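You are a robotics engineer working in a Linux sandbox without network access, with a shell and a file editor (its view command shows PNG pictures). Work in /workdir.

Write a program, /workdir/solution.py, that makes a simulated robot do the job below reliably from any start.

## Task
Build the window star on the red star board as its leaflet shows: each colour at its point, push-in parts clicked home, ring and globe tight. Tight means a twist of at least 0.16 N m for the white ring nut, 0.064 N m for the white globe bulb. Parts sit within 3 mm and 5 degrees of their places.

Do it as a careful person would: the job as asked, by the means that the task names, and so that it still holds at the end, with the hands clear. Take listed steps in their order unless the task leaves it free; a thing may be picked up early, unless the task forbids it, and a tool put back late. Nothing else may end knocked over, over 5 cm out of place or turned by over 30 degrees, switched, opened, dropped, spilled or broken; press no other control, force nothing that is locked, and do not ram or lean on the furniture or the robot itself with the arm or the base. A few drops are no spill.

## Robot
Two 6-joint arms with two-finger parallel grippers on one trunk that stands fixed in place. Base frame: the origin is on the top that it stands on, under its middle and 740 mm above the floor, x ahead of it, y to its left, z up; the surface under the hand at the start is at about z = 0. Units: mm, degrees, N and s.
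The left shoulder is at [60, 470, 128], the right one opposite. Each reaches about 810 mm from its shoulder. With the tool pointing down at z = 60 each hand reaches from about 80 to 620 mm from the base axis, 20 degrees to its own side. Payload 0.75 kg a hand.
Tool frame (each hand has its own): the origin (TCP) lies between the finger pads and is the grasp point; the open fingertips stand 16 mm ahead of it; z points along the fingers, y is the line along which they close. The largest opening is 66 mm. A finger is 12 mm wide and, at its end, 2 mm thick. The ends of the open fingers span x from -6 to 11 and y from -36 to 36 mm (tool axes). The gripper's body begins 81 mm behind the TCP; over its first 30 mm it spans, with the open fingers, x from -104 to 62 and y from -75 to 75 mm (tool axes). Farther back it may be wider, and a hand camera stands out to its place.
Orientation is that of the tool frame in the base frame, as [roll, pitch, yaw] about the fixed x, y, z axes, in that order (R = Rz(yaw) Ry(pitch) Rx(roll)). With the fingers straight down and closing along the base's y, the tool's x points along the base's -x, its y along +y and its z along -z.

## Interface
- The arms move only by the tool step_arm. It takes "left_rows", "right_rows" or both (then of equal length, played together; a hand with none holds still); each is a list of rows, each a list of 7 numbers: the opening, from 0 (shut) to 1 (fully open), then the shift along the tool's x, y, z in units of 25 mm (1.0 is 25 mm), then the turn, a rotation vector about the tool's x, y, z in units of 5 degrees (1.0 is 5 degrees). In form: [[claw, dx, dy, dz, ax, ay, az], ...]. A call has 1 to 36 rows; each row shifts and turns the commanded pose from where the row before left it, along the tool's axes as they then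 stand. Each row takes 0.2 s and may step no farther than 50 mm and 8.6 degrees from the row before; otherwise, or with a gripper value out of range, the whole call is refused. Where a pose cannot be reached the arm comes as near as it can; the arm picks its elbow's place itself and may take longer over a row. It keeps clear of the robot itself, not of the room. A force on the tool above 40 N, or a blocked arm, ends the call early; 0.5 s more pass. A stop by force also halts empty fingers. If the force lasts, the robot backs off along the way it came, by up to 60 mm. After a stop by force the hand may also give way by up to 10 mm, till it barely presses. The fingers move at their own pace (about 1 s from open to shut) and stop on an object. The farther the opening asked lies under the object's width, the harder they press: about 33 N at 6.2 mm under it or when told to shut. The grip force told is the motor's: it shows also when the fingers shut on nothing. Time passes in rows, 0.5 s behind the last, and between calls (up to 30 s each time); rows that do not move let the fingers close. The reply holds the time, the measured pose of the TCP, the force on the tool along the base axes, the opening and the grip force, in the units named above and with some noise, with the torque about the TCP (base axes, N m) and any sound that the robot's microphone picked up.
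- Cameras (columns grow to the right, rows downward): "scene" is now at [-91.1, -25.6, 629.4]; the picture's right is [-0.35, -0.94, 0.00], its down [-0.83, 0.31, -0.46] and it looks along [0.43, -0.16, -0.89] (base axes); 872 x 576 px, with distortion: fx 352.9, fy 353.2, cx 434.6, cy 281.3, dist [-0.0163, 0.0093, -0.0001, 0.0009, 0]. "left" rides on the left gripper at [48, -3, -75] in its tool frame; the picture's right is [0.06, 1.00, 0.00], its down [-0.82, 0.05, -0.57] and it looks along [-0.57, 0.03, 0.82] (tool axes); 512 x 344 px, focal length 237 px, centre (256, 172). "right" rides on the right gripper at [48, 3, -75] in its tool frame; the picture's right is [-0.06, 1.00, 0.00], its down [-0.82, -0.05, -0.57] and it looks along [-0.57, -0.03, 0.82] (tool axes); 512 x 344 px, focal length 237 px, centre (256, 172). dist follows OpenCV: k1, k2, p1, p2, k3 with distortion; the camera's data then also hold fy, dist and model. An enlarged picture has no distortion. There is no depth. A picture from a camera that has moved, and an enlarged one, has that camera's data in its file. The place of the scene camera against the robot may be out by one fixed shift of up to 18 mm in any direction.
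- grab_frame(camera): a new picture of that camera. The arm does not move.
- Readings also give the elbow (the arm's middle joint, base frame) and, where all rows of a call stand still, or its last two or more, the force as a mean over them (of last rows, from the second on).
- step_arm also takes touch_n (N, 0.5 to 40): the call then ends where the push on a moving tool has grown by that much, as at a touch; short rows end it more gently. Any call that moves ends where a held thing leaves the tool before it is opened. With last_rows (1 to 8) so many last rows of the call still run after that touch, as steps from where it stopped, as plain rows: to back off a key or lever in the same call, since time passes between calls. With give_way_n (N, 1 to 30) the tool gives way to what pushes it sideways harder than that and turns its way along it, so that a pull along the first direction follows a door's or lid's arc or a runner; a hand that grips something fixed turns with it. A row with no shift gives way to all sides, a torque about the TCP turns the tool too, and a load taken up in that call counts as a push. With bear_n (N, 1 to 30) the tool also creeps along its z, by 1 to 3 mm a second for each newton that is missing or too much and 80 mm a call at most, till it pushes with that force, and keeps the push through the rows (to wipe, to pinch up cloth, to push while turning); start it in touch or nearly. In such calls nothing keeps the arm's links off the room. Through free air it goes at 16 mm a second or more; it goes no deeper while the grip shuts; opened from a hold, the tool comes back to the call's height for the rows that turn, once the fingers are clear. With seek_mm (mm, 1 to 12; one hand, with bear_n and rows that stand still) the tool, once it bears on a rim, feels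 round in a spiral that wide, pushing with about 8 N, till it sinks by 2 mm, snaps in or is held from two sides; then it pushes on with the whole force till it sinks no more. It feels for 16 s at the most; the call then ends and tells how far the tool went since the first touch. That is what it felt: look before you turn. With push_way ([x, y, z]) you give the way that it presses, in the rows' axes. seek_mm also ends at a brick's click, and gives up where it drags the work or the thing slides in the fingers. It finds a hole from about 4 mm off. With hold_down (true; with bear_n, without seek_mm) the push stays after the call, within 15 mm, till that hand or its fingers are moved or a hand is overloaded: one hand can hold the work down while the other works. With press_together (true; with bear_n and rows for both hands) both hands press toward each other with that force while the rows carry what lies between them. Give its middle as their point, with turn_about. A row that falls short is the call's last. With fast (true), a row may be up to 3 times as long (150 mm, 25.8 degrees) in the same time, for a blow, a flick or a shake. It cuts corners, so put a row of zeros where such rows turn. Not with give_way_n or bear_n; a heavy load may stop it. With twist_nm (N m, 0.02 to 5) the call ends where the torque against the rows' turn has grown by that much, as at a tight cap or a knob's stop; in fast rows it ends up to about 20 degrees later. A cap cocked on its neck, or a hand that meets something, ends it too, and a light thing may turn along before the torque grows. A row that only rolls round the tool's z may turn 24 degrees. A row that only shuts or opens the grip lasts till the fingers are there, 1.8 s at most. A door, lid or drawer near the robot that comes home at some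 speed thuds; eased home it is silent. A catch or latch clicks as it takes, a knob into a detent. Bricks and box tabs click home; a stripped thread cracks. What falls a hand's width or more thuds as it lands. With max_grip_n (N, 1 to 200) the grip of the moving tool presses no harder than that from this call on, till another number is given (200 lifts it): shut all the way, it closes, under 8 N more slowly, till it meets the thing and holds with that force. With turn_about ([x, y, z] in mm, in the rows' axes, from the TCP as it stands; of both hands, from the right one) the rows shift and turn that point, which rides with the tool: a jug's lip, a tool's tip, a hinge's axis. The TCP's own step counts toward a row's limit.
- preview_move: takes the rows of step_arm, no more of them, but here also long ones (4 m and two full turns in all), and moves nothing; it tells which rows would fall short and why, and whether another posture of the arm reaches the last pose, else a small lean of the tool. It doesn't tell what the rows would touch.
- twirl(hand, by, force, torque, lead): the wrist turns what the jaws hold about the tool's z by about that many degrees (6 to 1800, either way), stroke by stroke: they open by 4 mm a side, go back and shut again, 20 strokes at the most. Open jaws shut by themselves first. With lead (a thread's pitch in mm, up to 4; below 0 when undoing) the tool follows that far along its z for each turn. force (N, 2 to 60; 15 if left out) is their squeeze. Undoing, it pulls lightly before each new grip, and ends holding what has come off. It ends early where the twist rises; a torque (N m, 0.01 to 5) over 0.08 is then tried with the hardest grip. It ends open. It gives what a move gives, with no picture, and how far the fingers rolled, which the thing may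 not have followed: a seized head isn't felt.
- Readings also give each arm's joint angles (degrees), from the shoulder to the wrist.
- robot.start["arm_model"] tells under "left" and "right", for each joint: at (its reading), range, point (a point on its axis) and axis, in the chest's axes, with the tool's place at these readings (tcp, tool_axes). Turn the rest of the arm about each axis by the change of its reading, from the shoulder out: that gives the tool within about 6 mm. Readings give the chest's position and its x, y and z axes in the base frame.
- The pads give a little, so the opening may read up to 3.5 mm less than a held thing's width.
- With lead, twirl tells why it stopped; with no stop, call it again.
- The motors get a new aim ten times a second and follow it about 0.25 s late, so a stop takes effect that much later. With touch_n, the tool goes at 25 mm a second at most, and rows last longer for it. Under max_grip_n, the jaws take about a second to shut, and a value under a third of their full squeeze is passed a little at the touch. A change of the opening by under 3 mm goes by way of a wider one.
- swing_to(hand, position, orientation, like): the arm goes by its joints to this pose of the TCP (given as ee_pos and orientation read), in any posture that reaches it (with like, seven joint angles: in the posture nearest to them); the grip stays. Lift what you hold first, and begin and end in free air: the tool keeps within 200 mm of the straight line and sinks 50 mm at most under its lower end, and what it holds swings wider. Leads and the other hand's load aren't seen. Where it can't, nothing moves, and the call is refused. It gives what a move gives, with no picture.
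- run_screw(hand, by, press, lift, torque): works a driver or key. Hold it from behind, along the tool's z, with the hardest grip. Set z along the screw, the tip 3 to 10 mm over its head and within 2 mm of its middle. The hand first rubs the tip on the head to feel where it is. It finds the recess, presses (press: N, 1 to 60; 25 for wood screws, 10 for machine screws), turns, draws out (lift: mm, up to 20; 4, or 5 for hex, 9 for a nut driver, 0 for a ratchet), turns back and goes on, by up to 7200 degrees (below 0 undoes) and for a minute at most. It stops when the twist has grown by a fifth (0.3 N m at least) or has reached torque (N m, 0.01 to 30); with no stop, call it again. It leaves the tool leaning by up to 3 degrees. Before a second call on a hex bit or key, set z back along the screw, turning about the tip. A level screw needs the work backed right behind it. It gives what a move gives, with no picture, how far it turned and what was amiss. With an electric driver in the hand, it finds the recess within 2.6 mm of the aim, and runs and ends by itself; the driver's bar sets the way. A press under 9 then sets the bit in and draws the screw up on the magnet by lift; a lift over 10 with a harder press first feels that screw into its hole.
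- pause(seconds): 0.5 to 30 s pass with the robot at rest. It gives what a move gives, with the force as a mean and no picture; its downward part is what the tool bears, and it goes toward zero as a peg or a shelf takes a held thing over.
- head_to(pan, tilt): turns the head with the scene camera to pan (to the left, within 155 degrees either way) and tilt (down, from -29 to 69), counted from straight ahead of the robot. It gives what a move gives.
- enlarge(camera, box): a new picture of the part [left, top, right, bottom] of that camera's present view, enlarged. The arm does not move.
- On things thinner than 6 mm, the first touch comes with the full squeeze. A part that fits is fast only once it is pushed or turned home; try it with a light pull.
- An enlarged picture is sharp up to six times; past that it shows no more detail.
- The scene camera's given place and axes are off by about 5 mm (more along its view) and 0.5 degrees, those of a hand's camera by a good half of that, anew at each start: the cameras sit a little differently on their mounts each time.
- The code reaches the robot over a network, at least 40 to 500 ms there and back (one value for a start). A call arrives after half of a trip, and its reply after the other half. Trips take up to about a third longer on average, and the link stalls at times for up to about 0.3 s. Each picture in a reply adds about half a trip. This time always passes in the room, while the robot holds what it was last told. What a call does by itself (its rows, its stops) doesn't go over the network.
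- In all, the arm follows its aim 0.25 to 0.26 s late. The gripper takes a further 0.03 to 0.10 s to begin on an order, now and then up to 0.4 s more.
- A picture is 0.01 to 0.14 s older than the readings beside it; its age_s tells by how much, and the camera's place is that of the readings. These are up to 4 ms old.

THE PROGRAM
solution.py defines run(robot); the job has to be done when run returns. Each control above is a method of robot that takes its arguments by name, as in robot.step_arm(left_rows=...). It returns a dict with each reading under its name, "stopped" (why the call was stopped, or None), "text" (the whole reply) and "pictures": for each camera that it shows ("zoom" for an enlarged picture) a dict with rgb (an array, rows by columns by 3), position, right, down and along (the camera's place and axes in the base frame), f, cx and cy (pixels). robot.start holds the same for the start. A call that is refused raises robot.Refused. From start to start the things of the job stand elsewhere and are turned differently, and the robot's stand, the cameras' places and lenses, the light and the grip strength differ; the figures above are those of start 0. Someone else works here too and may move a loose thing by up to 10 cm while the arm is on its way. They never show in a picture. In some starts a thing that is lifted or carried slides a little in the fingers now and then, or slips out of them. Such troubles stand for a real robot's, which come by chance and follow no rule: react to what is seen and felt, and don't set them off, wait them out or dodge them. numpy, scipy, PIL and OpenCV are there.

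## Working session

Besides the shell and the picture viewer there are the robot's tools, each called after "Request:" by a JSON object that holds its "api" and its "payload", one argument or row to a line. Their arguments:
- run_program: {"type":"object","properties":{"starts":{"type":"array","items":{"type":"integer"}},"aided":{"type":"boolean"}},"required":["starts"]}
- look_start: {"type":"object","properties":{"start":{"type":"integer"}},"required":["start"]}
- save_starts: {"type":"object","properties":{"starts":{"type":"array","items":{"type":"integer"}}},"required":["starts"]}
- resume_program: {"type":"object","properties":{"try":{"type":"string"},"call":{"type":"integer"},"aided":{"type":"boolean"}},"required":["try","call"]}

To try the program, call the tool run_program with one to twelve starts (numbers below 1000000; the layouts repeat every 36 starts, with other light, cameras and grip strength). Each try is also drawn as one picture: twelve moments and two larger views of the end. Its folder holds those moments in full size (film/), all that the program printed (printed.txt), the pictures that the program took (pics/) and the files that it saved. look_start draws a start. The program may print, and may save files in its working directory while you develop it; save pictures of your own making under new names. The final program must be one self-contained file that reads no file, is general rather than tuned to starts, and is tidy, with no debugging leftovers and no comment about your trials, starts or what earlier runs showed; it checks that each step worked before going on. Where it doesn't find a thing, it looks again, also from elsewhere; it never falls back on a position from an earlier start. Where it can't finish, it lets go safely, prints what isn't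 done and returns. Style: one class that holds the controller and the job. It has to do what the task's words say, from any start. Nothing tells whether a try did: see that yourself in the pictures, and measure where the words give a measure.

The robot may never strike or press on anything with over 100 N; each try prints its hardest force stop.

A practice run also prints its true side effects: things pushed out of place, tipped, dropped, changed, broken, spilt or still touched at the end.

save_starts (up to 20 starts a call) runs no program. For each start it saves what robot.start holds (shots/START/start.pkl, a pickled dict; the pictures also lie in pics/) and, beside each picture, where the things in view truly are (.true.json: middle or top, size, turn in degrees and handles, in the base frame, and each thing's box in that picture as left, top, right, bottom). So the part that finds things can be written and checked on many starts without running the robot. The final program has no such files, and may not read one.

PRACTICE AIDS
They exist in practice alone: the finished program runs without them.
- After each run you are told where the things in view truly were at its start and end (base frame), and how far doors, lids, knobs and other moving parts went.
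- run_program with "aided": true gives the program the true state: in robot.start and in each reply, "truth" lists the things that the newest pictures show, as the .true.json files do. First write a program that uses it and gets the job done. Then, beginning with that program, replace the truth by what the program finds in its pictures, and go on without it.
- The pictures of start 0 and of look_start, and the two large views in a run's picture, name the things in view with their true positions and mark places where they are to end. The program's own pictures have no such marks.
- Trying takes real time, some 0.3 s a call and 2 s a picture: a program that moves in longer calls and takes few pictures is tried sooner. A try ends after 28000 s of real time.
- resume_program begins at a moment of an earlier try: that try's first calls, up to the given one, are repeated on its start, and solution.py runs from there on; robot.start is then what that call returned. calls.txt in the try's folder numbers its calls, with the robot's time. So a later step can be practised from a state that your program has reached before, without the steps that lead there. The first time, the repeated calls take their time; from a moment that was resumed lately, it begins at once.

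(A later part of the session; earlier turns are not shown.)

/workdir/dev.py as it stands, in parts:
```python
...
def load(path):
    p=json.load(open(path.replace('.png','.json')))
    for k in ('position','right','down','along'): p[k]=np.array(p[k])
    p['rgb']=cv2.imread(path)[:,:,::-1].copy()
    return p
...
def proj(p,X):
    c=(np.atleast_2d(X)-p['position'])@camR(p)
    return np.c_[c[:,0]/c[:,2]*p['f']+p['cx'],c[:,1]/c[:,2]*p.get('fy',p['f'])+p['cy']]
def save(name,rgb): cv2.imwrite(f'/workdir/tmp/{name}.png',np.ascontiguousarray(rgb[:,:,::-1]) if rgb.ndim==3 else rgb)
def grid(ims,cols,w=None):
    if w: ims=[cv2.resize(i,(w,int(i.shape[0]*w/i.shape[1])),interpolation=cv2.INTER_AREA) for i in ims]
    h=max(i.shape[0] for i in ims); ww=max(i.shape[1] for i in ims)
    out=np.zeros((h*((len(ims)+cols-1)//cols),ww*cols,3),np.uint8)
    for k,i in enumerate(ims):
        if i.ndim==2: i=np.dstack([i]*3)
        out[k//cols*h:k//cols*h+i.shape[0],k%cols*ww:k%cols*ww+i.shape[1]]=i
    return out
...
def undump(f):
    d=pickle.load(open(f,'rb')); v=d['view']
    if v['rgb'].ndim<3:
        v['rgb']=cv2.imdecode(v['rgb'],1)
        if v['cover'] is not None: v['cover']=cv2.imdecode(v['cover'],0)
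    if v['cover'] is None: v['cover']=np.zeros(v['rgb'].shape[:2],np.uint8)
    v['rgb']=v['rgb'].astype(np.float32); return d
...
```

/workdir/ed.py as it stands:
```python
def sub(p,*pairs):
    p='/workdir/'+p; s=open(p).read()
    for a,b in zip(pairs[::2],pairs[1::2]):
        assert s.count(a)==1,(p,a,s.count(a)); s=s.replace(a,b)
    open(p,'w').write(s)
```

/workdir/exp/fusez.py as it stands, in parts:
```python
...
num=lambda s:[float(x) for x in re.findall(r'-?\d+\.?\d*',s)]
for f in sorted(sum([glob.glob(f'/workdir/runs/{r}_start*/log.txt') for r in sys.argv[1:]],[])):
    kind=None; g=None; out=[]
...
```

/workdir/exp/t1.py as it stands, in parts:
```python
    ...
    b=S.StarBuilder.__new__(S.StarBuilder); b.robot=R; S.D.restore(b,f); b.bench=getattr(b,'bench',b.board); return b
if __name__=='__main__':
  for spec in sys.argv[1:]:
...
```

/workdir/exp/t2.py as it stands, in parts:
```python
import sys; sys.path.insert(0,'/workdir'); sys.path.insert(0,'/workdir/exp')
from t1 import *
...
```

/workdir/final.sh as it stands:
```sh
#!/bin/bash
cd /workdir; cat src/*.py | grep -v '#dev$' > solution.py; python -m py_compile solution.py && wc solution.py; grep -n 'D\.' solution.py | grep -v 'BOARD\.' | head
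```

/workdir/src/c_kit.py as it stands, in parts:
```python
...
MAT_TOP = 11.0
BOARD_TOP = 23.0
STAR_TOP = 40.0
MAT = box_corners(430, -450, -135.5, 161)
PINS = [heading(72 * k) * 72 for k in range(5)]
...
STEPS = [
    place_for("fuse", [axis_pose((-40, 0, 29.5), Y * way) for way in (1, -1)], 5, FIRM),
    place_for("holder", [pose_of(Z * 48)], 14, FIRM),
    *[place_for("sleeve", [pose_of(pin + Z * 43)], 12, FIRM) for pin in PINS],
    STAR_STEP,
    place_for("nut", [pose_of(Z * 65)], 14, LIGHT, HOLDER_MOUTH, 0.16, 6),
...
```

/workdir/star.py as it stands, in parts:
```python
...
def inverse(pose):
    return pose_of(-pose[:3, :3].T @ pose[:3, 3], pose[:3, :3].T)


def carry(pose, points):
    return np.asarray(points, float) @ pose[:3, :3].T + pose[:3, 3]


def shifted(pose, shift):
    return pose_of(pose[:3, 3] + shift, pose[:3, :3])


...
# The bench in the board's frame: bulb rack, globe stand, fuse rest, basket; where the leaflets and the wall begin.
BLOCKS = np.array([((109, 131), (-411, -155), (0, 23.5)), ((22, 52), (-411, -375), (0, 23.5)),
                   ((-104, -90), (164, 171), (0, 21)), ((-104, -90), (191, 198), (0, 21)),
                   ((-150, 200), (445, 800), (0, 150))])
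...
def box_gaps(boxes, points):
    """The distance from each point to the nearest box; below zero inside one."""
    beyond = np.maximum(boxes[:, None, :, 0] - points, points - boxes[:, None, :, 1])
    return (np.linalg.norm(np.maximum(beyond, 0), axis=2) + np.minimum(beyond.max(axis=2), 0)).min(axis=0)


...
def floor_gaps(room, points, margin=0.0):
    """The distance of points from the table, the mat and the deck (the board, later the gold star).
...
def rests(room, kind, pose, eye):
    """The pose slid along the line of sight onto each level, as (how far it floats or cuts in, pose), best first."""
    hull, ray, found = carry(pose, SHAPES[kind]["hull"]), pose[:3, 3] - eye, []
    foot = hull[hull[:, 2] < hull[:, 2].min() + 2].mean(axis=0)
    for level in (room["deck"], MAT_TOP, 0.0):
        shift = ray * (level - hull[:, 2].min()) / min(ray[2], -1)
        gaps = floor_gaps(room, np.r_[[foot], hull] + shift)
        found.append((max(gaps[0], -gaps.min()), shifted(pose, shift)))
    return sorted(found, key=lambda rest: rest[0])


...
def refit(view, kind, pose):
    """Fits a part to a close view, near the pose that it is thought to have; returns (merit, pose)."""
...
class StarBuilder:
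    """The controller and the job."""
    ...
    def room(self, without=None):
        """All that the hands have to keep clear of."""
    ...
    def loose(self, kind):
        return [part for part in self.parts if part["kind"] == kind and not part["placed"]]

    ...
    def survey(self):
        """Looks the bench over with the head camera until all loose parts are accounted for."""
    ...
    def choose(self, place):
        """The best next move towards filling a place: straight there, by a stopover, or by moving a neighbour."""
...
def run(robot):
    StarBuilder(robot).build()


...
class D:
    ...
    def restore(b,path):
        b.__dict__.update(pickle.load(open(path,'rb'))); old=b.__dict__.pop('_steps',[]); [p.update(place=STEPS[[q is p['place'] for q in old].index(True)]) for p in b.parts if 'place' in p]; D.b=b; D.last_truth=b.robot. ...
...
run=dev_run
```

View /workdir/tmp/a.png

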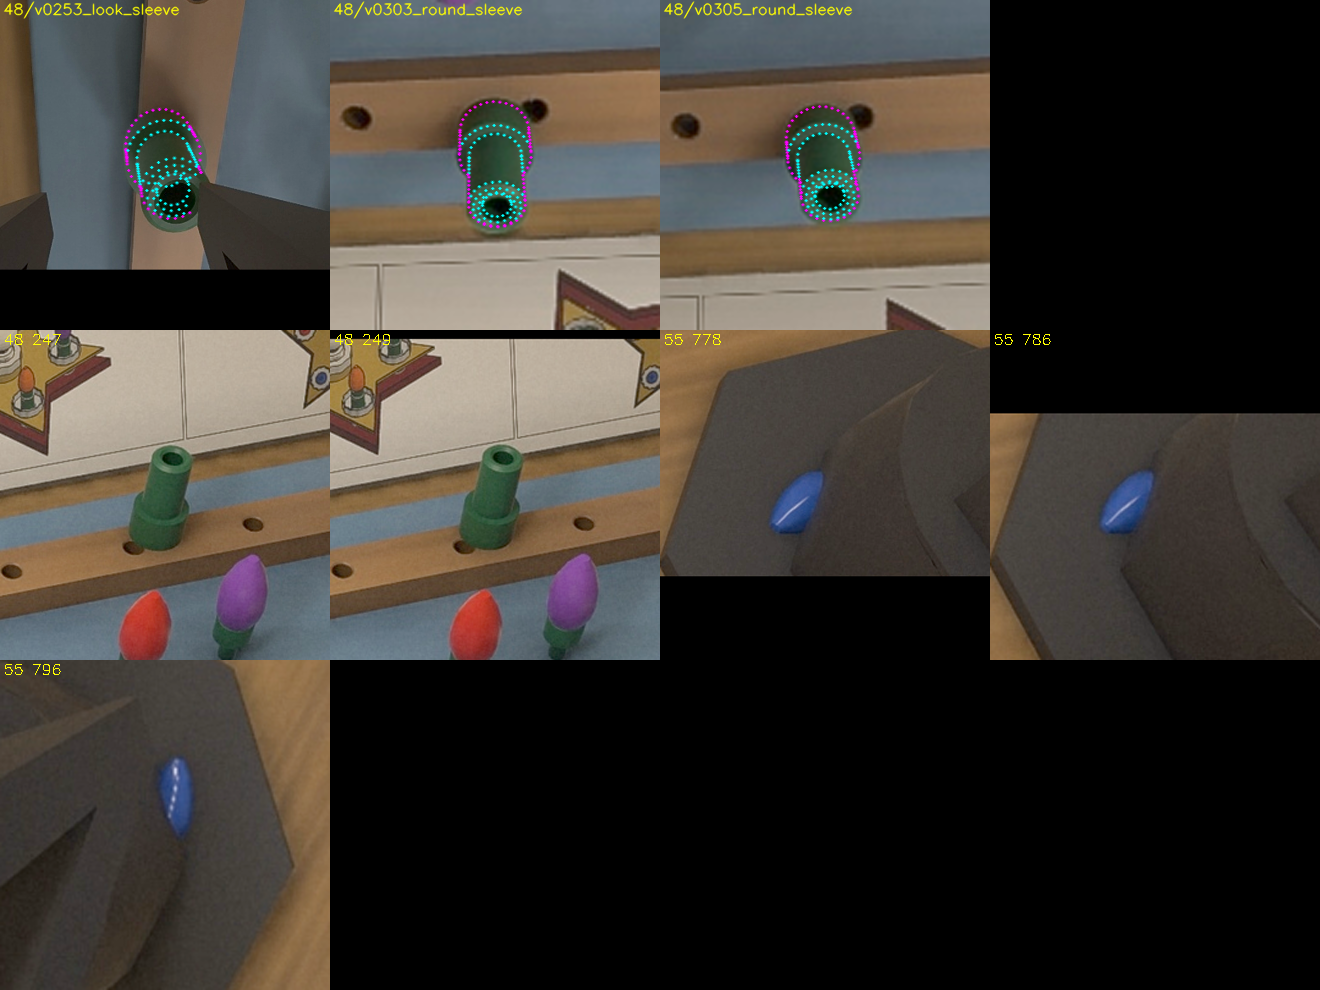

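```bash
cd /workdir && cp star.py tmp/star_old.py && python - <<'E'
from ed import sub
sub('src/fb_find.py','''    for level in (room["deck"], MAT_TOP, 0.0):
        shift = ray * (level - hull[:, 2].min()) / min(ray[2], -1)
        gaps = floor_gaps(room, np.r_[[foot], hull] + shift)
        found.append((max(gaps[0], -gaps.min()), shifted(pose, shift)))
''','''    for level in (room["deck"], MAT_TOP, 0.0, RACK_TOP):
        shift = ray * (level - hull[:, 2].min()) / min(ray[2], -1)
        points = np.r_[[foot], hull] + shift
        to_floor, to_blocks = floor_gaps(room, points), box_gaps(BLOCKS, carry(inverse(room["bench"]), points))
        floating = to_blocks[0] + 1.5 if level == RACK_TOP else to_floor[0]
        found.append((max(floating, -to_floor.min(), -to_blocks.min() - 4), shifted(pose, shift)))
''')
sub('src/f_plan.py','''BLOCKS = np.array([((109, 131), (-411, -155), (0, 23.5)), ((22, 52), (-411, -375), (0, 23.5)),''',
'''BLOCKS = np.array([((109, 131), (-411, -155), (0, RACK_TOP)), ((22, 52), (-411, -375), (0, RACK_TOP)),''')
sub('src/c_kit.py','STAR_TOP = 40.0\n','RACK_TOP = 23.5\nSTAR_TOP = 40.0\n')
E
./mk.sh; cat > exp/t3.py <<'E'
# replay a survey from its tile dumps with old and new code
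import sys; sys.path[:0]=['/workdir','/workdir/exp','/workdir/tmp']
from dev import *
import star as S, star_old as O, re
class R: start={}
def replay(M,r,k):
    st=sorted(int(re.findall(r'\[(\d+)',l)[0]) for l in open(r+'/log.txt') if 'STATE survey' in l); n=st[k]; lo=st[k-1] if k else 0
    b=M.StarBuilder.__new__(M.StarBuilder); b.robot=R; M.D.restore(b,f'{r}/state{n}.pkl')
    M.D.note=M.D.parts=lambda *a:None; M.D.dump=lambda *a,**k:None
    V=[undump(f)['view'] for f in sorted(glob.glob(r+'/v*tile.pkl')) if lo<int(os.path.basename(f)[1:5])<=n]
    last=V[-1]; b.park=lambda h:None; b.scene_view=lambda *a:V.pop(0) if V else last
    b.survey(); return b
if __name__=='__main__':
  for spec in sys.argv[1:]:
    r,k=spec.split(':'); r='runs/'+r.replace('.','_start')
    f=lambda b:{(p['kind'],tuple(int(x) for x in p['pose'][:3,3].round()),round(float(p['merit']),1),len(p['others'])) for p in b.parts if not p['placed']}
    a,b=f(replay(O,r,int(k))),f(replay(S,r,int(k))); print(spec,len(a),len(b),'old',a-b,'new',b-a,flush=True)
E
(python exp/t3.py 030.48:1 029.59:0 029.41:0 029.56:0 030.45:0 029.88:0 029.63:0 & python exp/t3.py 030.55:0 030.79:0 030.86:0 029.75:0 029.64:0 030.36:0 030.65:0; wait)
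python - <<'E'
import sys; sys.path[:0]=['/workdir/exp']
from t3 import *
b=replay(S,'runs/030_start48',1); p=b.loose('sleeve')[0]; v=undump('runs/030_start48/v0253_look_sleeve.pkl')['view']
for pose in (p['pose'],*p['others']): s,q=S.refit(v,'sleeve',pose); print(pose[:3,3],s,q[:3,3])
p['pose']=q; pl=b.choose(S.STEPS[6]); print(pl['cost'])
E
```

```text
030.48:1 14 14 old {('sleeve', (509, -380, 31), 0.9, 0)} new {('sleeve', (509, -380, 31), 0.9, 1)}
030.55:0 19 19 old set() new set()
029.59:0 20 20 old set() new set()
029.41:0 20 20 old {('blue', (544, -468, 22), 0.9, 0)} new {('blue', (544, -468, 22), 0.9, 1)}
030.79:0 20 20 old {('globe', (500, -331, 41), 0.8, 0)} new {('globe', (500, -331, 41), 0.8, 1)}
029.56:0 20 20 old {('red', (536, -429, 22), 0.9, 0)} new {('red', (536, -429, 22), 0.9, 1)}
030.45:0 20 20 old {('blue', (547, -417, 22), 0.9, 0)} new {('blue', (547, -417, 22), 0.9, 1)}
030.86:0 20 20 old {('yellow', (502, -247, 38), 1.0, 0)} new {('yellow', (502, -247, 38), 1.0, 1)}
029.88:0 20 20 old {('purple', (526, -285, 38), 1.0, 0)} new {('purple', (526, -285, 38), 1.0, 1)}
029.75:0 20 20 old {('globe', (509, -427, 41), 0.9, 0)} new {('globe', (509, -427, 41), 0.9, 1)}
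029.63:0 20 20 old {('red', (500, -520, 38), 1.0, 0)} new {('red', (500, -520, 38), 1.0, 1)}
029.64:0 20 20 old set() new set()
030.36:0 20 20 old set() new set()
030.65:0 20 20 old set() new set()
[ 508.55 -379.74   31.  ] -0.07545445217500124 [ 493.27 -367.66   31.84]
[ 496.36 -372.33   43.5 ] 0.8729973763661573 [ 494.34 -370.97   46.57]
0.4312023843553592
```

```bash
cd /workdir && cat > exp/t4.py <<'E'
import sys; sys.path[:0]=['/workdir/exp']
from t3 import *
for spec in sys.argv[1:]:
    r,k=spec.split(':'); r='runs/'+r.replace('.','_start')
    b=replay(S,r,0); p=b.loose(k)[0]; v=undump(sorted(glob.glob(f'{r}/v*look_{k}.pkl'))[0])['view']
    print(spec,[(pose[:3,3].round(),round(float(S.refit(v,k,pose)[0]),2)) for pose in (p['pose'],*p['others'])],flush=True)
E
python exp/t4.py 029.41:blue 030.79:globe 029.56:red 030.45:blue & python exp/t4.py 030.86:yellow 029.88:purple 029.75:globe 029.63:red; wait
```

```text
029.41:blue [(array([ 544., -468.,   22.]), 0.87), (array([ 532., -459.,   34.]), 0.47)]
030.86:yellow [(array([ 502., -247.,   38.]), 0.81), (array([ 490., -242.,   51.]), 0.11)]
029.88:purple [(array([ 526., -285.,   38.]), 0.85), (array([ 514., -279.,   51.]), 0.35)]
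030.79:globe [(array([ 500., -331.,   41.]), 0.66), (array([ 488., -325.,   54.]), -0.11)]
029.75:globe [(array([ 509., -427.,   41.]), 0.66), (array([ 497., -418.,   54.]), -0.09)]
029.56:red [(array([ 536., -429.,   22.]), 0.92), (array([ 523., -421.,   35.]), 0.22)]
029.63:red [(array([ 500., -520.,   38.]), 0.75), (array([ 488., -510.,   51.]), 0.1)]
030.45:blue [(array([ 547., -417.,   22.]), 0.77), (array([ 535., -409.,   35.]), 0.27)]
```

```bash
cd /workdir && ./final.sh && awk 'length>120' solution.py; grep -nE "open\(|pickle|#dev|truth|\bD\." solution.py; grep -c "^class " solution.py; cp -r src src_031; cp solution.py tmp/final_031.py; md5sum solution.py
```

```text
  2123  13166 107626 solution.py
1
71efeb216ed802385de127515e0db2f5  solution.py
```

Request:
{"api": "run_program", "payload": {
  "starts": [72,73,74,76,80,82,30,31,32,33,34,35]
}}

```text
start 72: the program ran to its end; ended at 1068 s after 841 calls; force stops 0; side effects: none; picture: runs/031_start72/film.png
truly, at the start (base frame, mm): gold star middle [404.0, 210.0, 19.0], turned -90.0 degrees; silver reflector cup middle [231.0, -189.0, 15.0], turned -25.0 degrees; silver reflector cup middle [390.0, -572.0, 7.0], turned -136.0 degrees; silver reflector cup middle [280.0, -388.0, 18.0], turned 171.0 degrees; silver reflector cup middle [440.0, -501.0, 18.0], turned 31.0 degrees; silver reflector cup middle [405.0, -255.0, 18.0], turned -90.0 degrees; glass fuse middle [229.0, -128.0, 3.0], turned 103.0 degrees; white lamp holder middle [269.0, -330.0, 36.0], turned -119.0 degrees; white ring nut middle [356.0, -464.0, 17.0], turned -138.0 degrees; white globe bulb middle [313.0, -259.0, 41.0], turned -29.0 degrees; green lamp sleeve middle [194.0, -370.0, 20.0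], turned -174.0 degrees; yellow push-in bulb middle [206.0, -521.0, 27.0], turned -13.0 degrees; green lamp sleeve middle [467.0, -284.0, 31.0], turned 113.0 degrees; red push-in bulb middle [514.0, -562.0, 27.0], turned 42.0 degrees; green lamp sleeve middle [298.0, -517.0, 31.0], turned 31.0 degrees; blue push-in bulb middle [384.0, -403.0, 38.0], turned 119.0 degrees
truly, at the end (base frame, mm): gold star middle [376.0, -96.0, 45.0], turned -164.0 degrees; silver reflector cup middle [394.0, -154.0, 48.0], turned 81.0 degrees; silver reflector cup middle [315.0, -126.0, 48.0], turned -145.0 degrees; silver reflector cup middle [396.0, -17.0, 48.0], turned -143.0 degrees; silver reflector cup middle [316.0, -41.0, 48.0], turned 178.0 degrees; silver reflector cup middle [445.0, -86.0, 48.0], turned -126.0 degrees; white lamp holder middle [373.0, -85.0, 48.0], turned -110.0 degrees; white ring nut middle [373.0, -85.0, 59.0], turned -125.0 degrees; white globe bulb middle [373.0, -85.0, 87.0], turned 116.0 degrees; green lamp sleeve middle [315.0, -42.0, 43.0], turned -152.0 degrees; yellow push-in bulb middle [445.0, -86.0, 78.0], turned -90.0 degrees; green lamp sleeve middle [445.0, -86.0, 43.0], turned -19.0 degrees; red push-in bulb middle [396.0, -17.0, 78.0], turned 139.0 degrees; green lamp sleeve middle [314.0, -126.0, 43.0], turned 91.0 degrees; blue push-in bulb middle [315.0, -42.0, 78.0], turned 166.0 degrees; green lamp sleeve middle [394.0, -154.0, 43.0], turned 170.0 degrees
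white ring nut: the part is not where it was.
The star is built.

start 73: the program ran to its end; ended at 1341 s after 896 calls; force stops 0; side effects: none; picture: runs/031_start73/film.png
truly, at the start (base frame, mm): gold star middle [404.0, 210.0, 19.0], turned -90.0 degrees; silver reflector cup middle [201.0, -40.0, 7.0], turned 83.0 degrees; silver reflector cup middle [346.0, -247.0, 18.0], turned 118.0 degrees; silver reflector cup middle [335.0, -399.0, 18.0], turned -90.0 degrees; silver reflector cup middle [267.0, -249.0, 18.0], turned 124.0 degrees; silver reflector cup middle [405.0, -255.0, 18.0], turned -90.0 degrees; glass fuse middle [262.0, 178.0, 14.0], turned 142.0 degrees; white lamp holder middle [496.0, -556.0, 25.0], turned 98.0 degrees; white ring nut middle [427.0, -322.0, 17.0], turned -153.0 degrees; white globe bulb middle [450.0, -488.0, 41.0], turned 59.0 degrees; green lamp sleeve middle [221.0, -438.0, 20.0], turned 32.0 degrees; yellow push-in bulb middle [334.0, -509.0, 38.0], turned -87.0 degrees; green lamp sleeve middle [180.0, -279.0, 20.0], turned 80.0 degrees; red push-in bulb middle [436.0, -406.0, 38.0], turned -123.0 degrees; green lamp sleeve middle [215.0, -137.0, 20.0], turned 51.0 degrees; blue push-in bulb middle [268.0, -353.0, 38.0], turned 66.0 degrees
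truly, at the end (base frame, mm): gold star middle [376.0, -96.0, 45.0], turned -164.0 degrees; silver reflector cup middle [397.0, -16.0, 48.0], turned 82.0 degrees; silver reflector cup middle [316.0, -41.0, 48.0], turned -135.0 degrees; silver reflector cup middle [394.0, -153.0, 48.0], turned 2.0 degrees; silver reflector cup middle [314.0, -125.0, 48.0], turned 104.0 degrees; silver reflector cup middle [445.0, -86.0, 48.0], turned -126.0 degrees; white lamp holder middle [373.0, -85.0, 48.0], turned 33.0 degrees; white ring nut middle [373.0, -85.0, 59.0], turned -163.0 degrees; white globe bulb middle [373.0, -85.0, 87.0], turned -89.0 degrees; green lamp sleeve middle [394.0, -154.0, 43.0], turned 56.0 degrees; yellow push-in bulb middle [445.0, -86.0, 78.0], turned -128.0 degrees; green lamp sleeve middle [397.0, -17.0, 43.0], turned 32.0 degrees; red push-in bulb middle [397.0, -17.0, 78.0], turned -90.0 degrees; green lamp sleeve middle [445.0, -86.0, 43.0], turned 27.0 degrees; blue push-in bulb middle [316.0, -41.0, 78.0], turned 90.0 degrees; green lamp sleeve middle [314.0, -126.0, 43.0], turned -117.0 degrees
green lamp sleeve: the part is not where it was.
yellow bulb: the part is not where it was.
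The star is built.

start 74: the program ran to its end; ended at 1180 s after 831 calls; force stops 0; side effects: none; picture: runs/031_start74/film.png
truly, at the start (base frame, mm): gold star middle [389.0, 194.0, 19.0], turned -80.0 degrees; silver reflector cup middle [267.0, -398.0, 18.0], turned 180.0 degrees; silver reflector cup middle [199.0, -285.0, 7.0], turned -73.0 degrees; silver reflector cup middle [487.0, -564.0, 7.0], turned 27.0 degrees; silver reflector cup middle [181.0, -410.0, 7.0], turned 148.0 degrees; silver reflector cup middle [430.0, -244.0, 18.0], turned 70.0 degrees; glass fuse middle [184.0, -161.0, 3.0], turned 98.0 degrees; white lamp holder middle [262.0, -473.0, 36.0], turned 163.0 degrees; white ring nut middle [367.0, -334.0, 17.0], turned -15.0 degrees; white globe bulb middle [294.0, -576.0, 30.0], turned -159.0 degrees; green lamp sleeve middle [321.0, -266.0, 31.0], turned -11.0 degrees; yellow push-in bulb middle [451.0, -301.0, 38.0], turned -92.0 degrees; green lamp sleeve middle [317.0, -477.0, 31.0], turned -163.0 degrees; red push-in bulb middle [226.0, -203.0, 27.0], turned -170.0 degrees; green lamp sleeve middle [282.0, -337.0, 31.0], turned 135.0 degrees; blue push-in bulb middle [516.0, -365.0, 38.0], turned 139.0 degrees
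truly, at the end (base frame, mm): gold star middle [377.0, -97.0, 45.0], turned -163.0 degrees; silver reflector cup middle [316.0, -42.0, 48.0], turned -25.0 degrees; silver reflector cup middle [396.0, -17.0, 48.0], turned 132.0 degrees; silver reflector cup middle [314.0, -127.0, 48.0], turned -22.0 degrees; silver reflector cup middle [394.0, -154.0, 48.0], turned -128.0 degrees; silver reflector cup middle [445.0, -86.0, 48.0], turned -13.0 degrees; white lamp holder middle [373.0, -85.0, 48.0], turned -152.0 degrees; white ring nut middle [373.0, -85.0, 59.0], turned -9.0 degrees; white globe bulb middle [373.0, -85.0, 87.0], turned -147.0 degrees; green lamp sleeve middle [445.0, -86.0, 43.0], turned -9.0 degrees; yellow push-in bulb middle [445.0, -86.0, 78.0], turned -67.0 degrees; green lamp sleeve middle [394.0, -154.0, 43.0], turned -128.0 degrees; red push-in bulb middle [396.0, -17.0, 78.0], turned -170.0 degrees; green lamp sleeve middle [396.0, -17.0, 43.0], turned 159.0 degrees; blue push-in bulb middle [315.0, -42.0, 78.0], turned -161.0 degrees; green lamp sleeve middle [314.0, -127.0, 43.0], turned -34.0 degrees
gold star: the part is not where it was.
The star is built.

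start 76: the program ran to its end; ended at 2163 s after 1284 calls; force stops 0; side effects: none; picture: runs/031_start76/film.png
truly, at the start (base frame, mm): gold star middle [404.0, 210.0, 19.0], turned -90.0 degrees; silver reflector cup middle [388.0, -246.0, 18.0], turned 37.0 degrees; silver reflector cup middle [416.0, -320.0, 18.0], turned 177.0 degrees; silver reflector cup middle [198.0, -412.0, 7.0], turned 61.0 degrees; silver reflector cup middle [326.0, -406.0, 18.0], turned -25.0 degrees; silver reflector cup middle [245.0, -263.0, 18.0], turned 123.0 degrees; glass fuse middle [197.0, 5.0, 3.0], turned 2.0 degrees; white lamp holder middle [386.0, -422.0, 36.0], turned -4.0 degrees; white ring nut middle [322.0, -565.0, 6.0], turned 148.0 degrees; white globe bulb middle [321.0, -488.0, 41.0], turned -3.0 degrees; green lamp sleeve middle [199.0, -118.0, 20.0], turned 114.0 degrees; yellow push-in bulb middle [469.0, -406.0, 38.0], turned -32.0 degrees; green lamp sleeve middle [190.0, -237.0, 20.0], turned 54.0 degrees; red push-in bulb middle [489.0, -261.0, 40.0], turned -90.0 degrees; green lamp sleeve middle [325.0, -250.0, 31.0], turned -135.0 degrees; blue push-in bulb middle [478.0, -533.0, 38.0], turned 38.0 degrees
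truly, at the end (base frame, mm): gold star middle [376.0, -75.0, 45.0], turned -19.0 degrees; silver reflector cup middle [446.0, -86.0, 48.0], turned 1.0 degrees; silver reflector cup middle [315.0, -42.0, 48.0], turned 116.0 degrees; silver reflector cup middle [395.0, -154.0, 48.0], turned 144.0 degrees; silver reflector cup middle [314.0, -127.0, 48.0], turned -36.0 degrees; silver reflector cup middle [397.0, -16.0, 48.0], turned 159.0 degrees; white lamp holder middle [373.0, -85.0, 48.0], turned 26.0 degrees; white ring nut middle [373.0, -85.0, 59.0], turned 102.0 degrees; white globe bulb middle [321.0, -488.0, 41.0], turned -3.0 degrees; green lamp sleeve middle [396.0, -17.0, 43.0], turned 100.0 degrees; yellow push-in bulb middle [445.0, -86.0, 78.0], turned 16.0 degrees; green lamp sleeve middle [315.0, -42.0, 43.0], turned 41.0 degrees; red push-in bulb middle [489.0, -261.0, 40.0], turned -90.0 degrees; green lamp sleeve middle [445.0, -86.0, 43.0], turned -136.0 degrees; blue push-in bulb middle [478.0, -533.0, 38.0], turned 38.0 degrees; green lamp sleeve middle [314.0, -126.0, 43.0], turned 12.0 degrees
green lamp sleeve: the part is not where it was.
red bulb: the part is not where it was.
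red bulb: the part is not where it was.
red bulb: the part is not where it was.
red bulb: the part is not where it was.
red bulb: the part is not where it was.
red bulb: the part is not where it was.
red bulb: the part is not where it was.
red bulb: the part is not where it was.
red bulb: the part is not where it was.
red bulb: the part is not where it was.
red bulb: the part is not where it was.
red bulb: the part is not where it was.
red bulb: the part is not where it was.
red bulb: the part is not where it was.
red bulb: the part is not where it was.
red bulb: the part is not where it was.
Stopped: gave up on the red bulb.
Not done: 1 red bulb, 1 blue bulb, 1 orange bulb, 1 purple bulb, 1 white globe bulb.

start 80: the program ran to its end; ended at 1362 s after 861 calls; force stops 0; side effects: none; picture: runs/031_start80/film.png
truly, at the start (base frame, mm): gold star middle [404.0, 210.0, 19.0], turned -90.0 degrees; silver reflector cup middle [260.0, -250.0, 18.0], turned 57.0 degrees; silver reflector cup middle [180.0, -275.0, 7.0], turned 175.0 degrees; silver reflector cup middle [403.0, -545.0, 13.0], turned -20.0 degrees; silver reflector cup middle [227.0, -477.0, 13.0], turned -111.0 degrees; silver reflector cup middle [323.0, -250.0, 18.0], turned 101.0 degrees; glass fuse middle [184.0, -133.0, 3.0], turned -124.0 degrees; white lamp holder middle [360.0, -375.0, 36.0], turned 126.0 degrees; white ring nut middle [157.0, -194.0, 6.0], turned -60.0 degrees; white globe bulb middle [207.0, -544.0, 30.0], turned 110.0 degrees; green lamp sleeve middle [324.0, -559.0, 20.0], turned -23.0 degrees; yellow push-in bulb middle [252.0, -307.0, 38.0], turned -44.0 degrees; green lamp sleeve middle [520.0, -341.0, 31.0], turned 179.0 degrees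; red push-in bulb middle [519.0, -272.0, 38.0], turned -45.0 degrees; green lamp sleeve middle [419.0, -318.0, 31.0], turned -133.0 degrees; blue push-in bulb middle [229.0, -359.0, 27.0], turned -73.0 degrees
truly, at the end (base frame, mm): gold star middle [376.0, -95.0, 45.0], turned -163.0 degrees; silver reflector cup middle [397.0, -17.0, 48.0], turned 69.0 degrees; silver reflector cup middle [316.0, -43.0, 48.0], turned -101.0 degrees; silver reflector cup middle [314.0, -126.0, 48.0], turned -76.0 degrees; silver reflector cup middle [394.0, -153.0, 48.0], turned 145.0 degrees; silver reflector cup middle [444.0, -87.0, 48.0], turned 66.0 degrees; white lamp holder middle [373.0, -85.0, 48.0], turned 158.0 degrees; white ring nut middle [373.0, -85.0, 59.0], turned -103.0 degrees; white globe bulb middle [373.0, -85.0, 87.0], turned 146.0 degrees; green lamp sleeve middle [394.0, -154.0, 43.0], turned -37.0 degrees; yellow push-in bulb middle [445.0, -86.0, 78.0], turned -30.0 degrees; green lamp sleeve middle [396.0, -17.0, 43.0], turned -133.0 degrees; red push-in bulb middle [396.0, -17.0, 78.0], turned 4.0 degrees; green lamp sleeve middle [445.0, -86.0, 43.0], turned -121.0 degrees; blue push-in bulb middle [315.0, -42.0, 78.0], turned -50.0 degrees; green lamp sleeve middle [315.0, -42.0, 43.0], turned 125.0 degrees
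The star is built.

start 82: the program ran to its end; ended at 1429 s after 949 calls; force stops 0; side effects: none; picture: runs/031_start82/film.png
truly, at the start (base frame, mm): gold star middle [404.0, 210.0, 19.0], turned -90.0 degrees; silver reflector cup middle [212.0, -229.0, 7.0], turned 172.0 degrees; silver reflector cup middle [217.0, -174.0, 7.0], turned -81.0 degrees; silver reflector cup middle [180.0, -286.0, 7.0], turned 96.0 degrees; silver reflector cup middle [391.0, -339.0, 18.0], turned 143.0 degrees; silver reflector cup middle [205.0, -417.0, 7.0], turned -19.0 degrees; glass fuse middle [245.0, 19.0, 14.0], turned -123.0 degrees; white lamp holder middle [188.0, -351.0, 25.0], turned 169.0 degrees; white ring nut middle [439.0, -270.0, 17.0], turned -91.0 degrees; white globe bulb middle [402.0, -434.0, 41.0], turned -27.0 degrees; green lamp sleeve middle [404.0, -513.0, 31.0], turned 88.0 degrees; yellow push-in bulb middle [257.0, -417.0, 38.0], turned 125.0 degrees; green lamp sleeve middle [202.0, 3.0, 20.0], turned 139.0 degrees; red push-in bulb middle [354.0, -236.0, 38.0], turned -148.0 degrees; green lamp sleeve middle [332.0, -524.0, 31.0], turned 4.0 degrees; blue push-in bulb middle [392.0, -573.0, 27.0], turned 178.0 degrees
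truly, at the end (base frame, mm): gold star middle [377.0, -74.0, 45.0], turned -19.0 degrees; silver reflector cup middle [396.0, -16.0, 48.0], turned -151.0 degrees; silver reflector cup middle [316.0, -42.0, 48.0], turned 50.0 degrees; silver reflector cup middle [314.0, -126.0, 48.0], turned 72.0 degrees; silver reflector cup middle [445.0, -86.0, 48.0], turned 131.0 degrees; silver reflector cup middle [395.0, -154.0, 48.0], turned 77.0 degrees; white lamp holder middle [373.0, -85.0, 48.0], turned 165.0 degrees; white ring nut middle [373.0, -85.0, 59.0], turned -87.0 degrees; white globe bulb middle [373.0, -85.0, 87.0], turned -123.0 degrees; green lamp sleeve middle [397.0, -17.0, 43.0], turned -153.0 degrees; yellow push-in bulb middle [445.0, -86.0, 78.0], turned 148.0 degrees; green lamp sleeve middle [445.0, -86.0, 43.0], turned 103.0 degrees; red push-in bulb middle [396.0, -17.0, 78.0], turned -136.0 degrees; green lamp sleeve middle [316.0, -41.0, 43.0], turned 74.0 degrees; blue push-in bulb middle [316.0, -41.0, 78.0], turned 118.0 degrees; green lamp sleeve middle [394.0, -154.0, 43.0], turned 62.0 degrees
blue bulb: the part is not where it was.
blue bulb: the part is not where it was.
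blue bulb: the part is not where it was.
purple bulb: the part is nowhere to be seen.
The star is built.

start 30: the program ran to its end; ended at 1101 s after 875 calls; force stops 0; side effects: none; picture: runs/031_start30/film.png
truly, at the start (base frame, mm): gold star middle [404.0, 210.0, 19.0], turned -90.0 degrees; silver reflector cup middle [367.0, -460.0, 18.0], turned 130.0 degrees; silver reflector cup middle [232.0, -509.0, 16.0], turned -106.0 degrees; silver reflector cup middle [175.0, -186.0, 7.0], turned -134.0 degrees; silver reflector cup middle [336.0, -392.0, 18.0], turned -75.0 degrees; silver reflector cup middle [245.0, -366.0, 18.0], turned -66.0 degrees; glass fuse middle [314.0, 64.0, 14.0], turned 42.0 degrees; white lamp holder middle [434.0, -400.0, 36.0], turned 93.0 degrees; white ring nut middle [405.0, -327.0, 17.0], turned -90.0 degrees; white globe bulb middle [298.0, -523.0, 41.0], turned 3.0 degrees; green lamp sleeve middle [392.0, -237.0, 31.0], turned -5.0 degrees; yellow push-in bulb middle [322.0, -569.0, 27.0], turned -141.0 degrees; green lamp sleeve middle [221.0, -28.0, 20.0], turned -32.0 degrees; red push-in bulb middle [188.0, -408.0, 27.0], turned -99.0 degrees; green lamp sleeve middle [184.0, -279.0, 20.0], turned -20.0 degrees; blue push-in bulb middle [239.0, -215.0, 38.0], turned -167.0 degrees
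truly, at the end (base frame, mm): gold star middle [376.0, -96.0, 45.0], turned -163.0 degrees; silver reflector cup middle [314.0, -126.0, 48.0], turned 166.0 degrees; silver reflector cup middle [394.0, -153.0, 48.0], turned 166.0 degrees; silver reflector cup middle [445.0, -85.0, 48.0], turned -51.0 degrees; silver reflector cup middle [396.0, -16.0, 48.0], turned -29.0 degrees; silver reflector cup middle [316.0, -42.0, 48.0], turned 54.0 degrees; white lamp holder middle [373.0, -85.0, 48.0], turned 125.0 degrees; white ring nut middle [373.0, -85.0, 59.0], turned -100.0 degrees; white globe bulb middle [373.0, -85.0, 87.0], turned -132.0 degrees; green lamp sleeve middle [445.0, -86.0, 43.0], turned -4.0 degrees; yellow push-in bulb middle [445.0, -86.0, 78.0], turned 3.0 degrees; green lamp sleeve middle [396.0, -17.0, 43.0], turned -45.0 degrees; red push-in bulb middle [396.0, -17.0, 78.0], turned 129.0 degrees; green lamp sleeve middle [394.0, -154.0, 43.0], turned -44.0 degrees; blue push-in bulb middle [315.0, -42.0, 78.0], turned -168.0 degrees; green lamp sleeve middle [315.0, -42.0, 43.0], turned 64.0 degrees
green lamp sleeve: the part is not where it was.
yellow bulb: the part is nowhere to be seen.
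The star is built.

start 31: the program ran to its end; ended at 1206 s after 799 calls; force stops 0; side effects: none; picture: runs/031_start31/film.png
truly, at the start (base frame, mm): gold star middle [404.0, 210.0, 19.0], turned -90.0 degrees; silver reflector cup middle [267.0, -560.0, 7.0], turned -149.0 degrees; silver reflector cup middle [373.0, -567.0, 7.0], turned -170.0 degrees; silver reflector cup middle [192.0, -313.0, 7.0], turned 163.0 degrees; silver reflector cup middle [367.0, -455.0, 18.0], turned 81.0 degrees; silver reflector cup middle [360.0, -256.0, 18.0], turned 54.0 degrees; glass fuse middle [472.0, 67.0, 14.0], turned -165.0 degrees; white lamp holder middle [325.0, -337.0, 36.0], turned 98.0 degrees; white ring nut middle [490.0, -547.0, 13.0], turned 15.0 degrees; white globe bulb middle [261.0, -297.0, 41.0], turned 13.0 degrees; green lamp sleeve middle [192.0, -95.0, 20.0], turned -45.0 degrees; yellow push-in bulb middle [428.0, -375.0, 38.0], turned -98.0 degrees; green lamp sleeve middle [213.0, -386.0, 20.0], turned -44.0 degrees; red push-in bulb middle [442.0, -280.0, 38.0], turned 109.0 degrees; green lamp sleeve middle [206.0, -174.0, 20.0], turned -77.0 degrees; blue push-in bulb middle [425.0, -338.0, 38.0], turned 63.0 degrees
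truly, at the end (base frame, mm): gold star middle [384.0, -86.0, 45.0], turned -92.0 degrees; silver reflector cup middle [314.0, -126.0, 48.0], turned -174.0 degrees; silver reflector cup middle [394.0, -154.0, 48.0], turned -121.0 degrees; silver reflector cup middle [396.0, -16.0, 48.0], turned -88.0 degrees; silver reflector cup middle [316.0, -41.0, 48.0], turned -136.0 degrees; silver reflector cup middle [445.0, -86.0, 48.0], turned 32.0 degrees; white lamp holder middle [373.0, -85.0, 48.0], turned 130.0 degrees; white ring nut middle [373.0, -85.0, 59.0], turned 25.0 degrees; white globe bulb middle [373.0, -85.0, 87.0], turned -26.0 degrees; green lamp sleeve middle [445.0, -86.0, 43.0], turned -71.0 degrees; yellow push-in bulb middle [445.0, -86.0, 78.0], turned -122.0 degrees; green lamp sleeve middle [314.0, -126.0, 43.0], turned -9.0 degrees; red push-in bulb middle [396.0, -17.0, 78.0], turned 110.0 degrees; green lamp sleeve middle [396.0, -17.0, 43.0], turned -92.0 degrees; blue push-in bulb middle [315.0, -42.0, 78.0], turned 99.0 degrees; green lamp sleeve middle [394.0, -154.0, 43.0], turned -45.0 degrees
The star is built.

start 32: the program ran to its end; ended at 1380 s after 977 calls; force stops 0; side effects: none; picture: runs/031_start32/film.png
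truly, at the start (base frame, mm): gold star middle [387.0, 237.0, 19.0], turned 175.0 degrees; silver reflector cup middle [225.0, -89.0, 13.0], turned 7.0 degrees; silver reflector cup middle [381.0, -372.0, 18.0], turned 176.0 degrees; silver reflector cup middle [322.0, -450.0, 18.0], turned -39.0 degrees; silver reflector cup middle [384.0, -270.0, 18.0], turned 147.0 degrees; silver reflector cup middle [201.0, -395.0, 7.0], turned 87.0 degrees; glass fuse middle [181.0, 45.0, 3.0], turned 157.0 degrees; white lamp holder middle [441.0, -352.0, 36.0], turned 139.0 degrees; white ring nut middle [315.0, -246.0, 17.0], turned 20.0 degrees; white globe bulb middle [432.0, -549.0, 30.0], turned -150.0 degrees; green lamp sleeve middle [452.0, -465.0, 31.0], turned 115.0 degrees; yellow push-in bulb middle [229.0, -289.0, 27.0], turned -37.0 degrees; green lamp sleeve middle [218.0, -239.0, 20.0], turned -14.0 degrees; red push-in bulb middle [392.0, -446.0, 38.0], turned 1.0 degrees; green lamp sleeve middle [244.0, -557.0, 20.0], turned 132.0 degrees; blue push-in bulb middle [508.0, -229.0, 38.0], turned 130.0 degrees
truly, at the end (base frame, mm): gold star middle [378.0, -75.0, 45.0], turned -19.0 degrees; silver reflector cup middle [394.0, -154.0, 48.0], turned 114.0 degrees; silver reflector cup middle [397.0, -17.0, 48.0], turned -123.0 degrees; silver reflector cup middle [315.0, -126.0, 48.0], turned -2.0 degrees; silver reflector cup middle [445.0, -86.0, 48.0], turned 106.0 degrees; silver reflector cup middle [316.0, -41.0, 48.0], turned 16.0 degrees; white lamp holder middle [373.0, -85.0, 48.0], turned 171.0 degrees; white ring nut middle [373.0, -85.0, 59.0], turned -1.0 degrees; white globe bulb middle [373.0, -85.0, 87.0], turned 125.0 degrees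; green lamp sleeve middle [397.0, -17.0, 43.0], turned 160.0 degrees; yellow push-in bulb middle [445.0, -86.0, 78.0], turned -49.0 degrees; green lamp sleeve middle [445.0, -86.0, 43.0], turned -73.0 degrees; red push-in bulb middle [397.0, -17.0, 78.0], turned 74.0 degrees; green lamp sleeve middle [394.0, -154.0, 43.0], turned 119.0 degrees; blue push-in bulb middle [316.0, -42.0, 78.0], turned 165.0 degrees; green lamp sleeve middle [316.0, -42.0, 43.0], turned -157.0 degrees
glass fuse: the part does not click.
The star is built.

start 33: the program ran to its end; ended at 1346 s after 927 calls; force stops 0; side effects: none; picture: runs/031_start33/film.png
truly, at the start (base frame, mm): gold star middle [344.0, 203.0, 19.0], turned -108.0 degrees; silver reflector cup middle [177.0, -219.0, 7.0], turned 167.0 degrees; silver reflector cup middle [196.0, -410.0, 7.0], turned 97.0 degrees; silver reflector cup middle [274.0, -361.0, 18.0], turned -88.0 degrees; silver reflector cup middle [178.0, -555.0, 7.0], turned 170.0 degrees; silver reflector cup middle [405.0, -305.0, 18.0], turned -90.0 degrees; glass fuse middle [220.0, -90.0, 3.0], turned 55.0 degrees; white lamp holder middle [367.0, -647.0, 17.0], turned -23.0 degrees; white ring nut middle [404.0, -457.0, 17.0], turned 48.0 degrees; white globe bulb middle [437.0, -537.0, 41.0], turned 138.0 degrees; green lamp sleeve middle [288.0, -411.0, 31.0], turned -5.0 degrees; yellow push-in bulb middle [313.0, -298.0, 38.0], turned -170.0 degrees; green lamp sleeve middle [201.0, -155.0, 20.0], turned 119.0 degrees; red push-in bulb middle [515.0, -502.0, 38.0], turned -146.0 degrees; green lamp sleeve middle [215.0, -300.0, 20.0], turned -141.0 degrees; blue push-in bulb middle [463.0, -277.0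, 38.0], turned -91.0 degrees
truly, at the end (base frame, mm): gold star middle [364.0, -142.0, 45.0], turned 124.0 degrees; silver reflector cup middle [397.0, -67.0, 48.0], turned 180.0 degrees; silver reflector cup middle [314.0, -176.0, 48.0], turned 120.0 degrees; silver reflector cup middle [316.0, -91.0, 48.0], turned -145.0 degrees; silver reflector cup middle [394.0, -203.0, 48.0], turned -46.0 degrees; silver reflector cup middle [446.0, -136.0, 48.0], turned -113.0 degrees; white lamp holder middle [373.0, -135.0, 48.0], turned -57.0 degrees; white ring nut middle [373.0, -135.0, 59.0], turned 101.0 degrees; white globe bulb middle [373.0, -135.0, 87.0], turned 3.0 degrees; green lamp sleeve middle [315.0, -92.0, 43.0], turned 30.0 degrees; yellow push-in bulb middle [445.0, -136.0, 78.0], turned -160.0 degrees; green lamp sleeve middle [445.0, -136.0, 43.0], turned 94.0 degrees; red push-in bulb middle [396.0, -67.0, 78.0], turned -99.0 degrees; green lamp sleeve middle [396.0, -67.0, 43.0], turned -142.0 degrees; blue push-in bulb middle [315.0, -92.0, 78.0], turned -54.0 degrees; green lamp sleeve middle [394.0, -204.0, 43.0], turned 94.0 degrees
The star is built.

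start 34: the program ran to its end; ended at 1577 s after 775 calls; force stops 0; side effects: none; picture: runs/031_start34/film.png
truly, at the start (base frame, mm): gold star middle [340.0, 215.0, 19.0], turned -177.0 degrees; silver reflector cup middle [401.0, -240.0, 18.0], turned 14.0 degrees; silver reflector cup middle [208.0, -280.0, 7.0], turned -16.0 degrees; silver reflector cup middle [428.0, -416.0, 18.0], turned 144.0 degrees; silver reflector cup middle [227.0, -553.0, 7.0], turned 5.0 degrees; silver reflector cup middle [222.0, -401.0, 12.0], turned -110.0 degrees; glass fuse middle [160.0, -44.0, 3.0], turned -147.0 degrees; white lamp holder middle [168.0, -58.0, 17.0], turned -62.0 degrees; white ring nut middle [330.0, -423.0, 17.0], turned 132.0 degrees; white globe bulb middle [395.0, -315.0, 41.0], turned -8.0 degrees; green lamp sleeve middle [175.0, -22.0, 20.0], turned 140.0 degrees; yellow push-in bulb middle [452.0, -347.0, 38.0], turned 159.0 degrees; green lamp sleeve middle [334.0, -498.0, 31.0], turned 88.0 degrees; red push-in bulb middle [193.0, -185.0, 27.0], turned -169.0 degrees; green lamp sleeve middle [461.0, -548.0, 20.0], turned -21.0 degrees; blue push-in bulb middle [281.0, -520.0, 38.0], turned -8.0 degrees
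truly, at the end (base frame, mm): gold star middle [340.0, 215.0, 19.0], turned -177.0 degrees; silver reflector cup middle [401.0, -240.0, 18.0], turned 14.0 degrees; silver reflector cup middle [208.0, -280.0, 7.0], turned -16.0 degrees; silver reflector cup middle [428.0, -416.0, 18.0], turned 144.0 degrees; silver reflector cup middle [227.0, -553.0, 7.0], turned 5.0 degrees; silver reflector cup middle [222.0, -401.0, 12.0], turned -110.0 degrees; glass fuse middle [160.0, -44.0, 3.0], turned -147.0 degrees; white lamp holder middle [168.0, -58.0, 17.0], turned -62.0 degrees; white ring nut middle [330.0, -423.0, 17.0], turned 132.0 degrees; white globe bulb middle [395.0, -315.0, 41.0], turned -8.0 degrees; green lamp sleeve middle [175.0, -22.0, 20.0], turned 140.0 degrees; yellow push-in bulb middle [452.0, -347.0, 38.0], turned 159.0 degrees; green lamp sleeve middle [334.0, -498.0, 31.0], turned 88.0 degrees; red push-in bulb middle [193.0, -185.0, 27.0], turned -169.0 degrees; green lamp sleeve middle [461.0, -548.0, 20.0], turned -21.0 degrees; blue push-in bulb middle [281.0, -520.0, 38.0], turned -8.0 degrees
glass fuse: the part is nowhere to be seen.
glass fuse: the part is not where it was.
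glass fuse: the part is not where it was.
glass fuse: the part is nowhere to be seen.
glass fuse: the part is nowhere to be seen.
glass fuse: the part is not where it was.
glass fuse: the part is nowhere to be seen.
glass fuse: the part is nowhere to be seen.
glass fuse: the part is not where it was.
glass fuse: the part is not where it was.
glass fuse: the part is not where it was.
glass fuse: the part is not where it was.
glass fuse: the part is not where it was.
glass fuse: the part is not where it was.
glass fuse: the part is not where it was.
glass fuse: the part is nowhere to be seen.
Stopped: gave up on the glass fuse.
Not done: 1 glass fuse, 1 white lamp holder, 5 green lamp sleeve, 1 gold star, 1 white ring nut, 5 silver reflector cup, 1 yellow bulb, 1 red bulb, 1 blue bulb, 1 orange bulb, 1 purple bulb, 1 white globe bulb.

start 35: the program ran to its end; ended at 1292 s after 900 calls; force stops 0; side effects: none; picture: runs/031_start35/film.png
truly, at the start (base frame, mm): gold star middle [319.0, 246.0, 19.0], turned 120.0 degrees; silver reflector cup middle [228.0, 15.0, 14.0], turned -137.0 degrees; silver reflector cup middle [371.0, -467.0, 18.0], turned -56.0 degrees; silver reflector cup middle [492.0, -565.0, 7.0], turned -87.0 degrees; silver reflector cup middle [258.0, -548.0, 13.0], turned -178.0 degrees; silver reflector cup middle [405.0, -255.0, 18.0], turned -90.0 degrees; glass fuse middle [176.0, -136.0, 3.0], turned -30.0 degrees; white lamp holder middle [449.0, -443.0, 36.0], turned -162.0 degrees; white ring nut middle [343.0, -311.0, 17.0], turned -15.0 degrees; white globe bulb middle [375.0, -541.0, 30.0], turned -122.0 degrees; green lamp sleeve middle [181.0, -302.0, 20.0], turned 141.0 degrees; yellow push-in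 bulb middle [187.0, -423.0, 9.0], turned -72.0 degrees; green lamp sleeve middle [514.0, -427.0, 31.0], turned 167.0 degrees; red push-in bulb middle [459.0, -281.0, 38.0], turned 169.0 degrees; green lamp sleeve middle [223.0, -391.0, 20.0], turned 108.0 degrees; blue push-in bulb middle [212.0, -283.0, 9.0], turned -123.0 degrees
truly, at the end (base frame, mm): gold star middle [385.0, -85.0, 45.0], turned -91.0 degrees; silver reflector cup middle [395.0, -154.0, 48.0], turned -36.0 degrees; silver reflector cup middle [314.0, -127.0, 48.0], turned -148.0 degrees; silver reflector cup middle [396.0, -16.0, 48.0], turned 70.0 degrees; silver reflector cup middle [315.0, -41.0, 48.0], turned 57.0 degrees; silver reflector cup middle [445.0, -86.0, 48.0], turned -105.0 degrees; white lamp holder middle [373.0, -85.0, 48.0], turned -119.0 degrees; white ring nut middle [373.0, -85.0, 59.0], turned -21.0 degrees; white globe bulb middle [373.0, -85.0, 87.0], turned -98.0 degrees; green lamp sleeve middle [445.0, -86.0, 43.0], turned -30.0 degrees; yellow push-in bulb middle [445.0, -86.0, 78.0], turned 92.0 degrees; green lamp sleeve middle [315.0, -42.0, 43.0], turned -134.0 degrees; red push-in bulb middle [396.0, -17.0, 78.0], turned -155.0 degrees; green lamp sleeve middle [396.0, -17.0, 43.0], turned -73.0 degrees; blue push-in bulb middle [315.0, -42.0, 78.0], turned 29.0 degrees; green lamp sleeve middle [314.0, -126.0, 43.0], turned -126.0 degrees
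The star is built.
```

```bash
cd /workdir; sed -n 1,3p runs/031_start34/calls.txt | cut -c1-200; cat runs/031_start34/pics/012_zoom.json; cat >> dev.py <<'E'
def around(run,p,half=50,px=330,lo=0,hi=9999,maxn=4,minscale=1.2,skip=1):
    ims=[]; p=np.array(p,float)
    for f in sorted(glob.glob(f'/workdir/runs/{run}/pics/*.png'),key=lambda f:int(os.path.basename(f).split('_')[0])):
        n=int(os.path.basename(f).split('_')[0])
        if not lo<=n<=hi: continue
        q=load(f); uv=proj(q,p)[0]; d=(p-q['position'])@q['along']; s=q['f']/d; H,W=q['rgb'].shape[:2]
        if d>0 and s>minscale and 20<uv[0]<W-20 and 20<uv[1]<H-20:
            k=px/(2*half*s); im=cv2.warpAffine(q['rgb'],np.array([[k,0,px/2-k*uv[0]],[0,k,px/2-k*uv[1]]]),(px,px),flags=cv2.INTER_CUBIC)
            im=np.clip(255*(im/230)**.7,0,255).astype(np.uint8); cv2.putText(im,f'{run[-2:]} {n}',(3,14),0,.5,(255,255,0),1); ims.append(im)
            if len(ims)>=maxn*skip: break
    return ims[::skip]
E
python - <<'E'
from dev import *
save('a',grid(around('031_start34',(160,-44,3),60,maxn=8)+around('031_start76',(489,-261,40),maxn=2)+around('031_start76',(489,-261,40),lo=650,maxn=2),4))
E
```

```text
1 2.0 s step_arm
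2 4.2 s step_arm
3 5.4 s head_tocat: runs/031_start34/pics/012_zoom.json: No such file or directory
```

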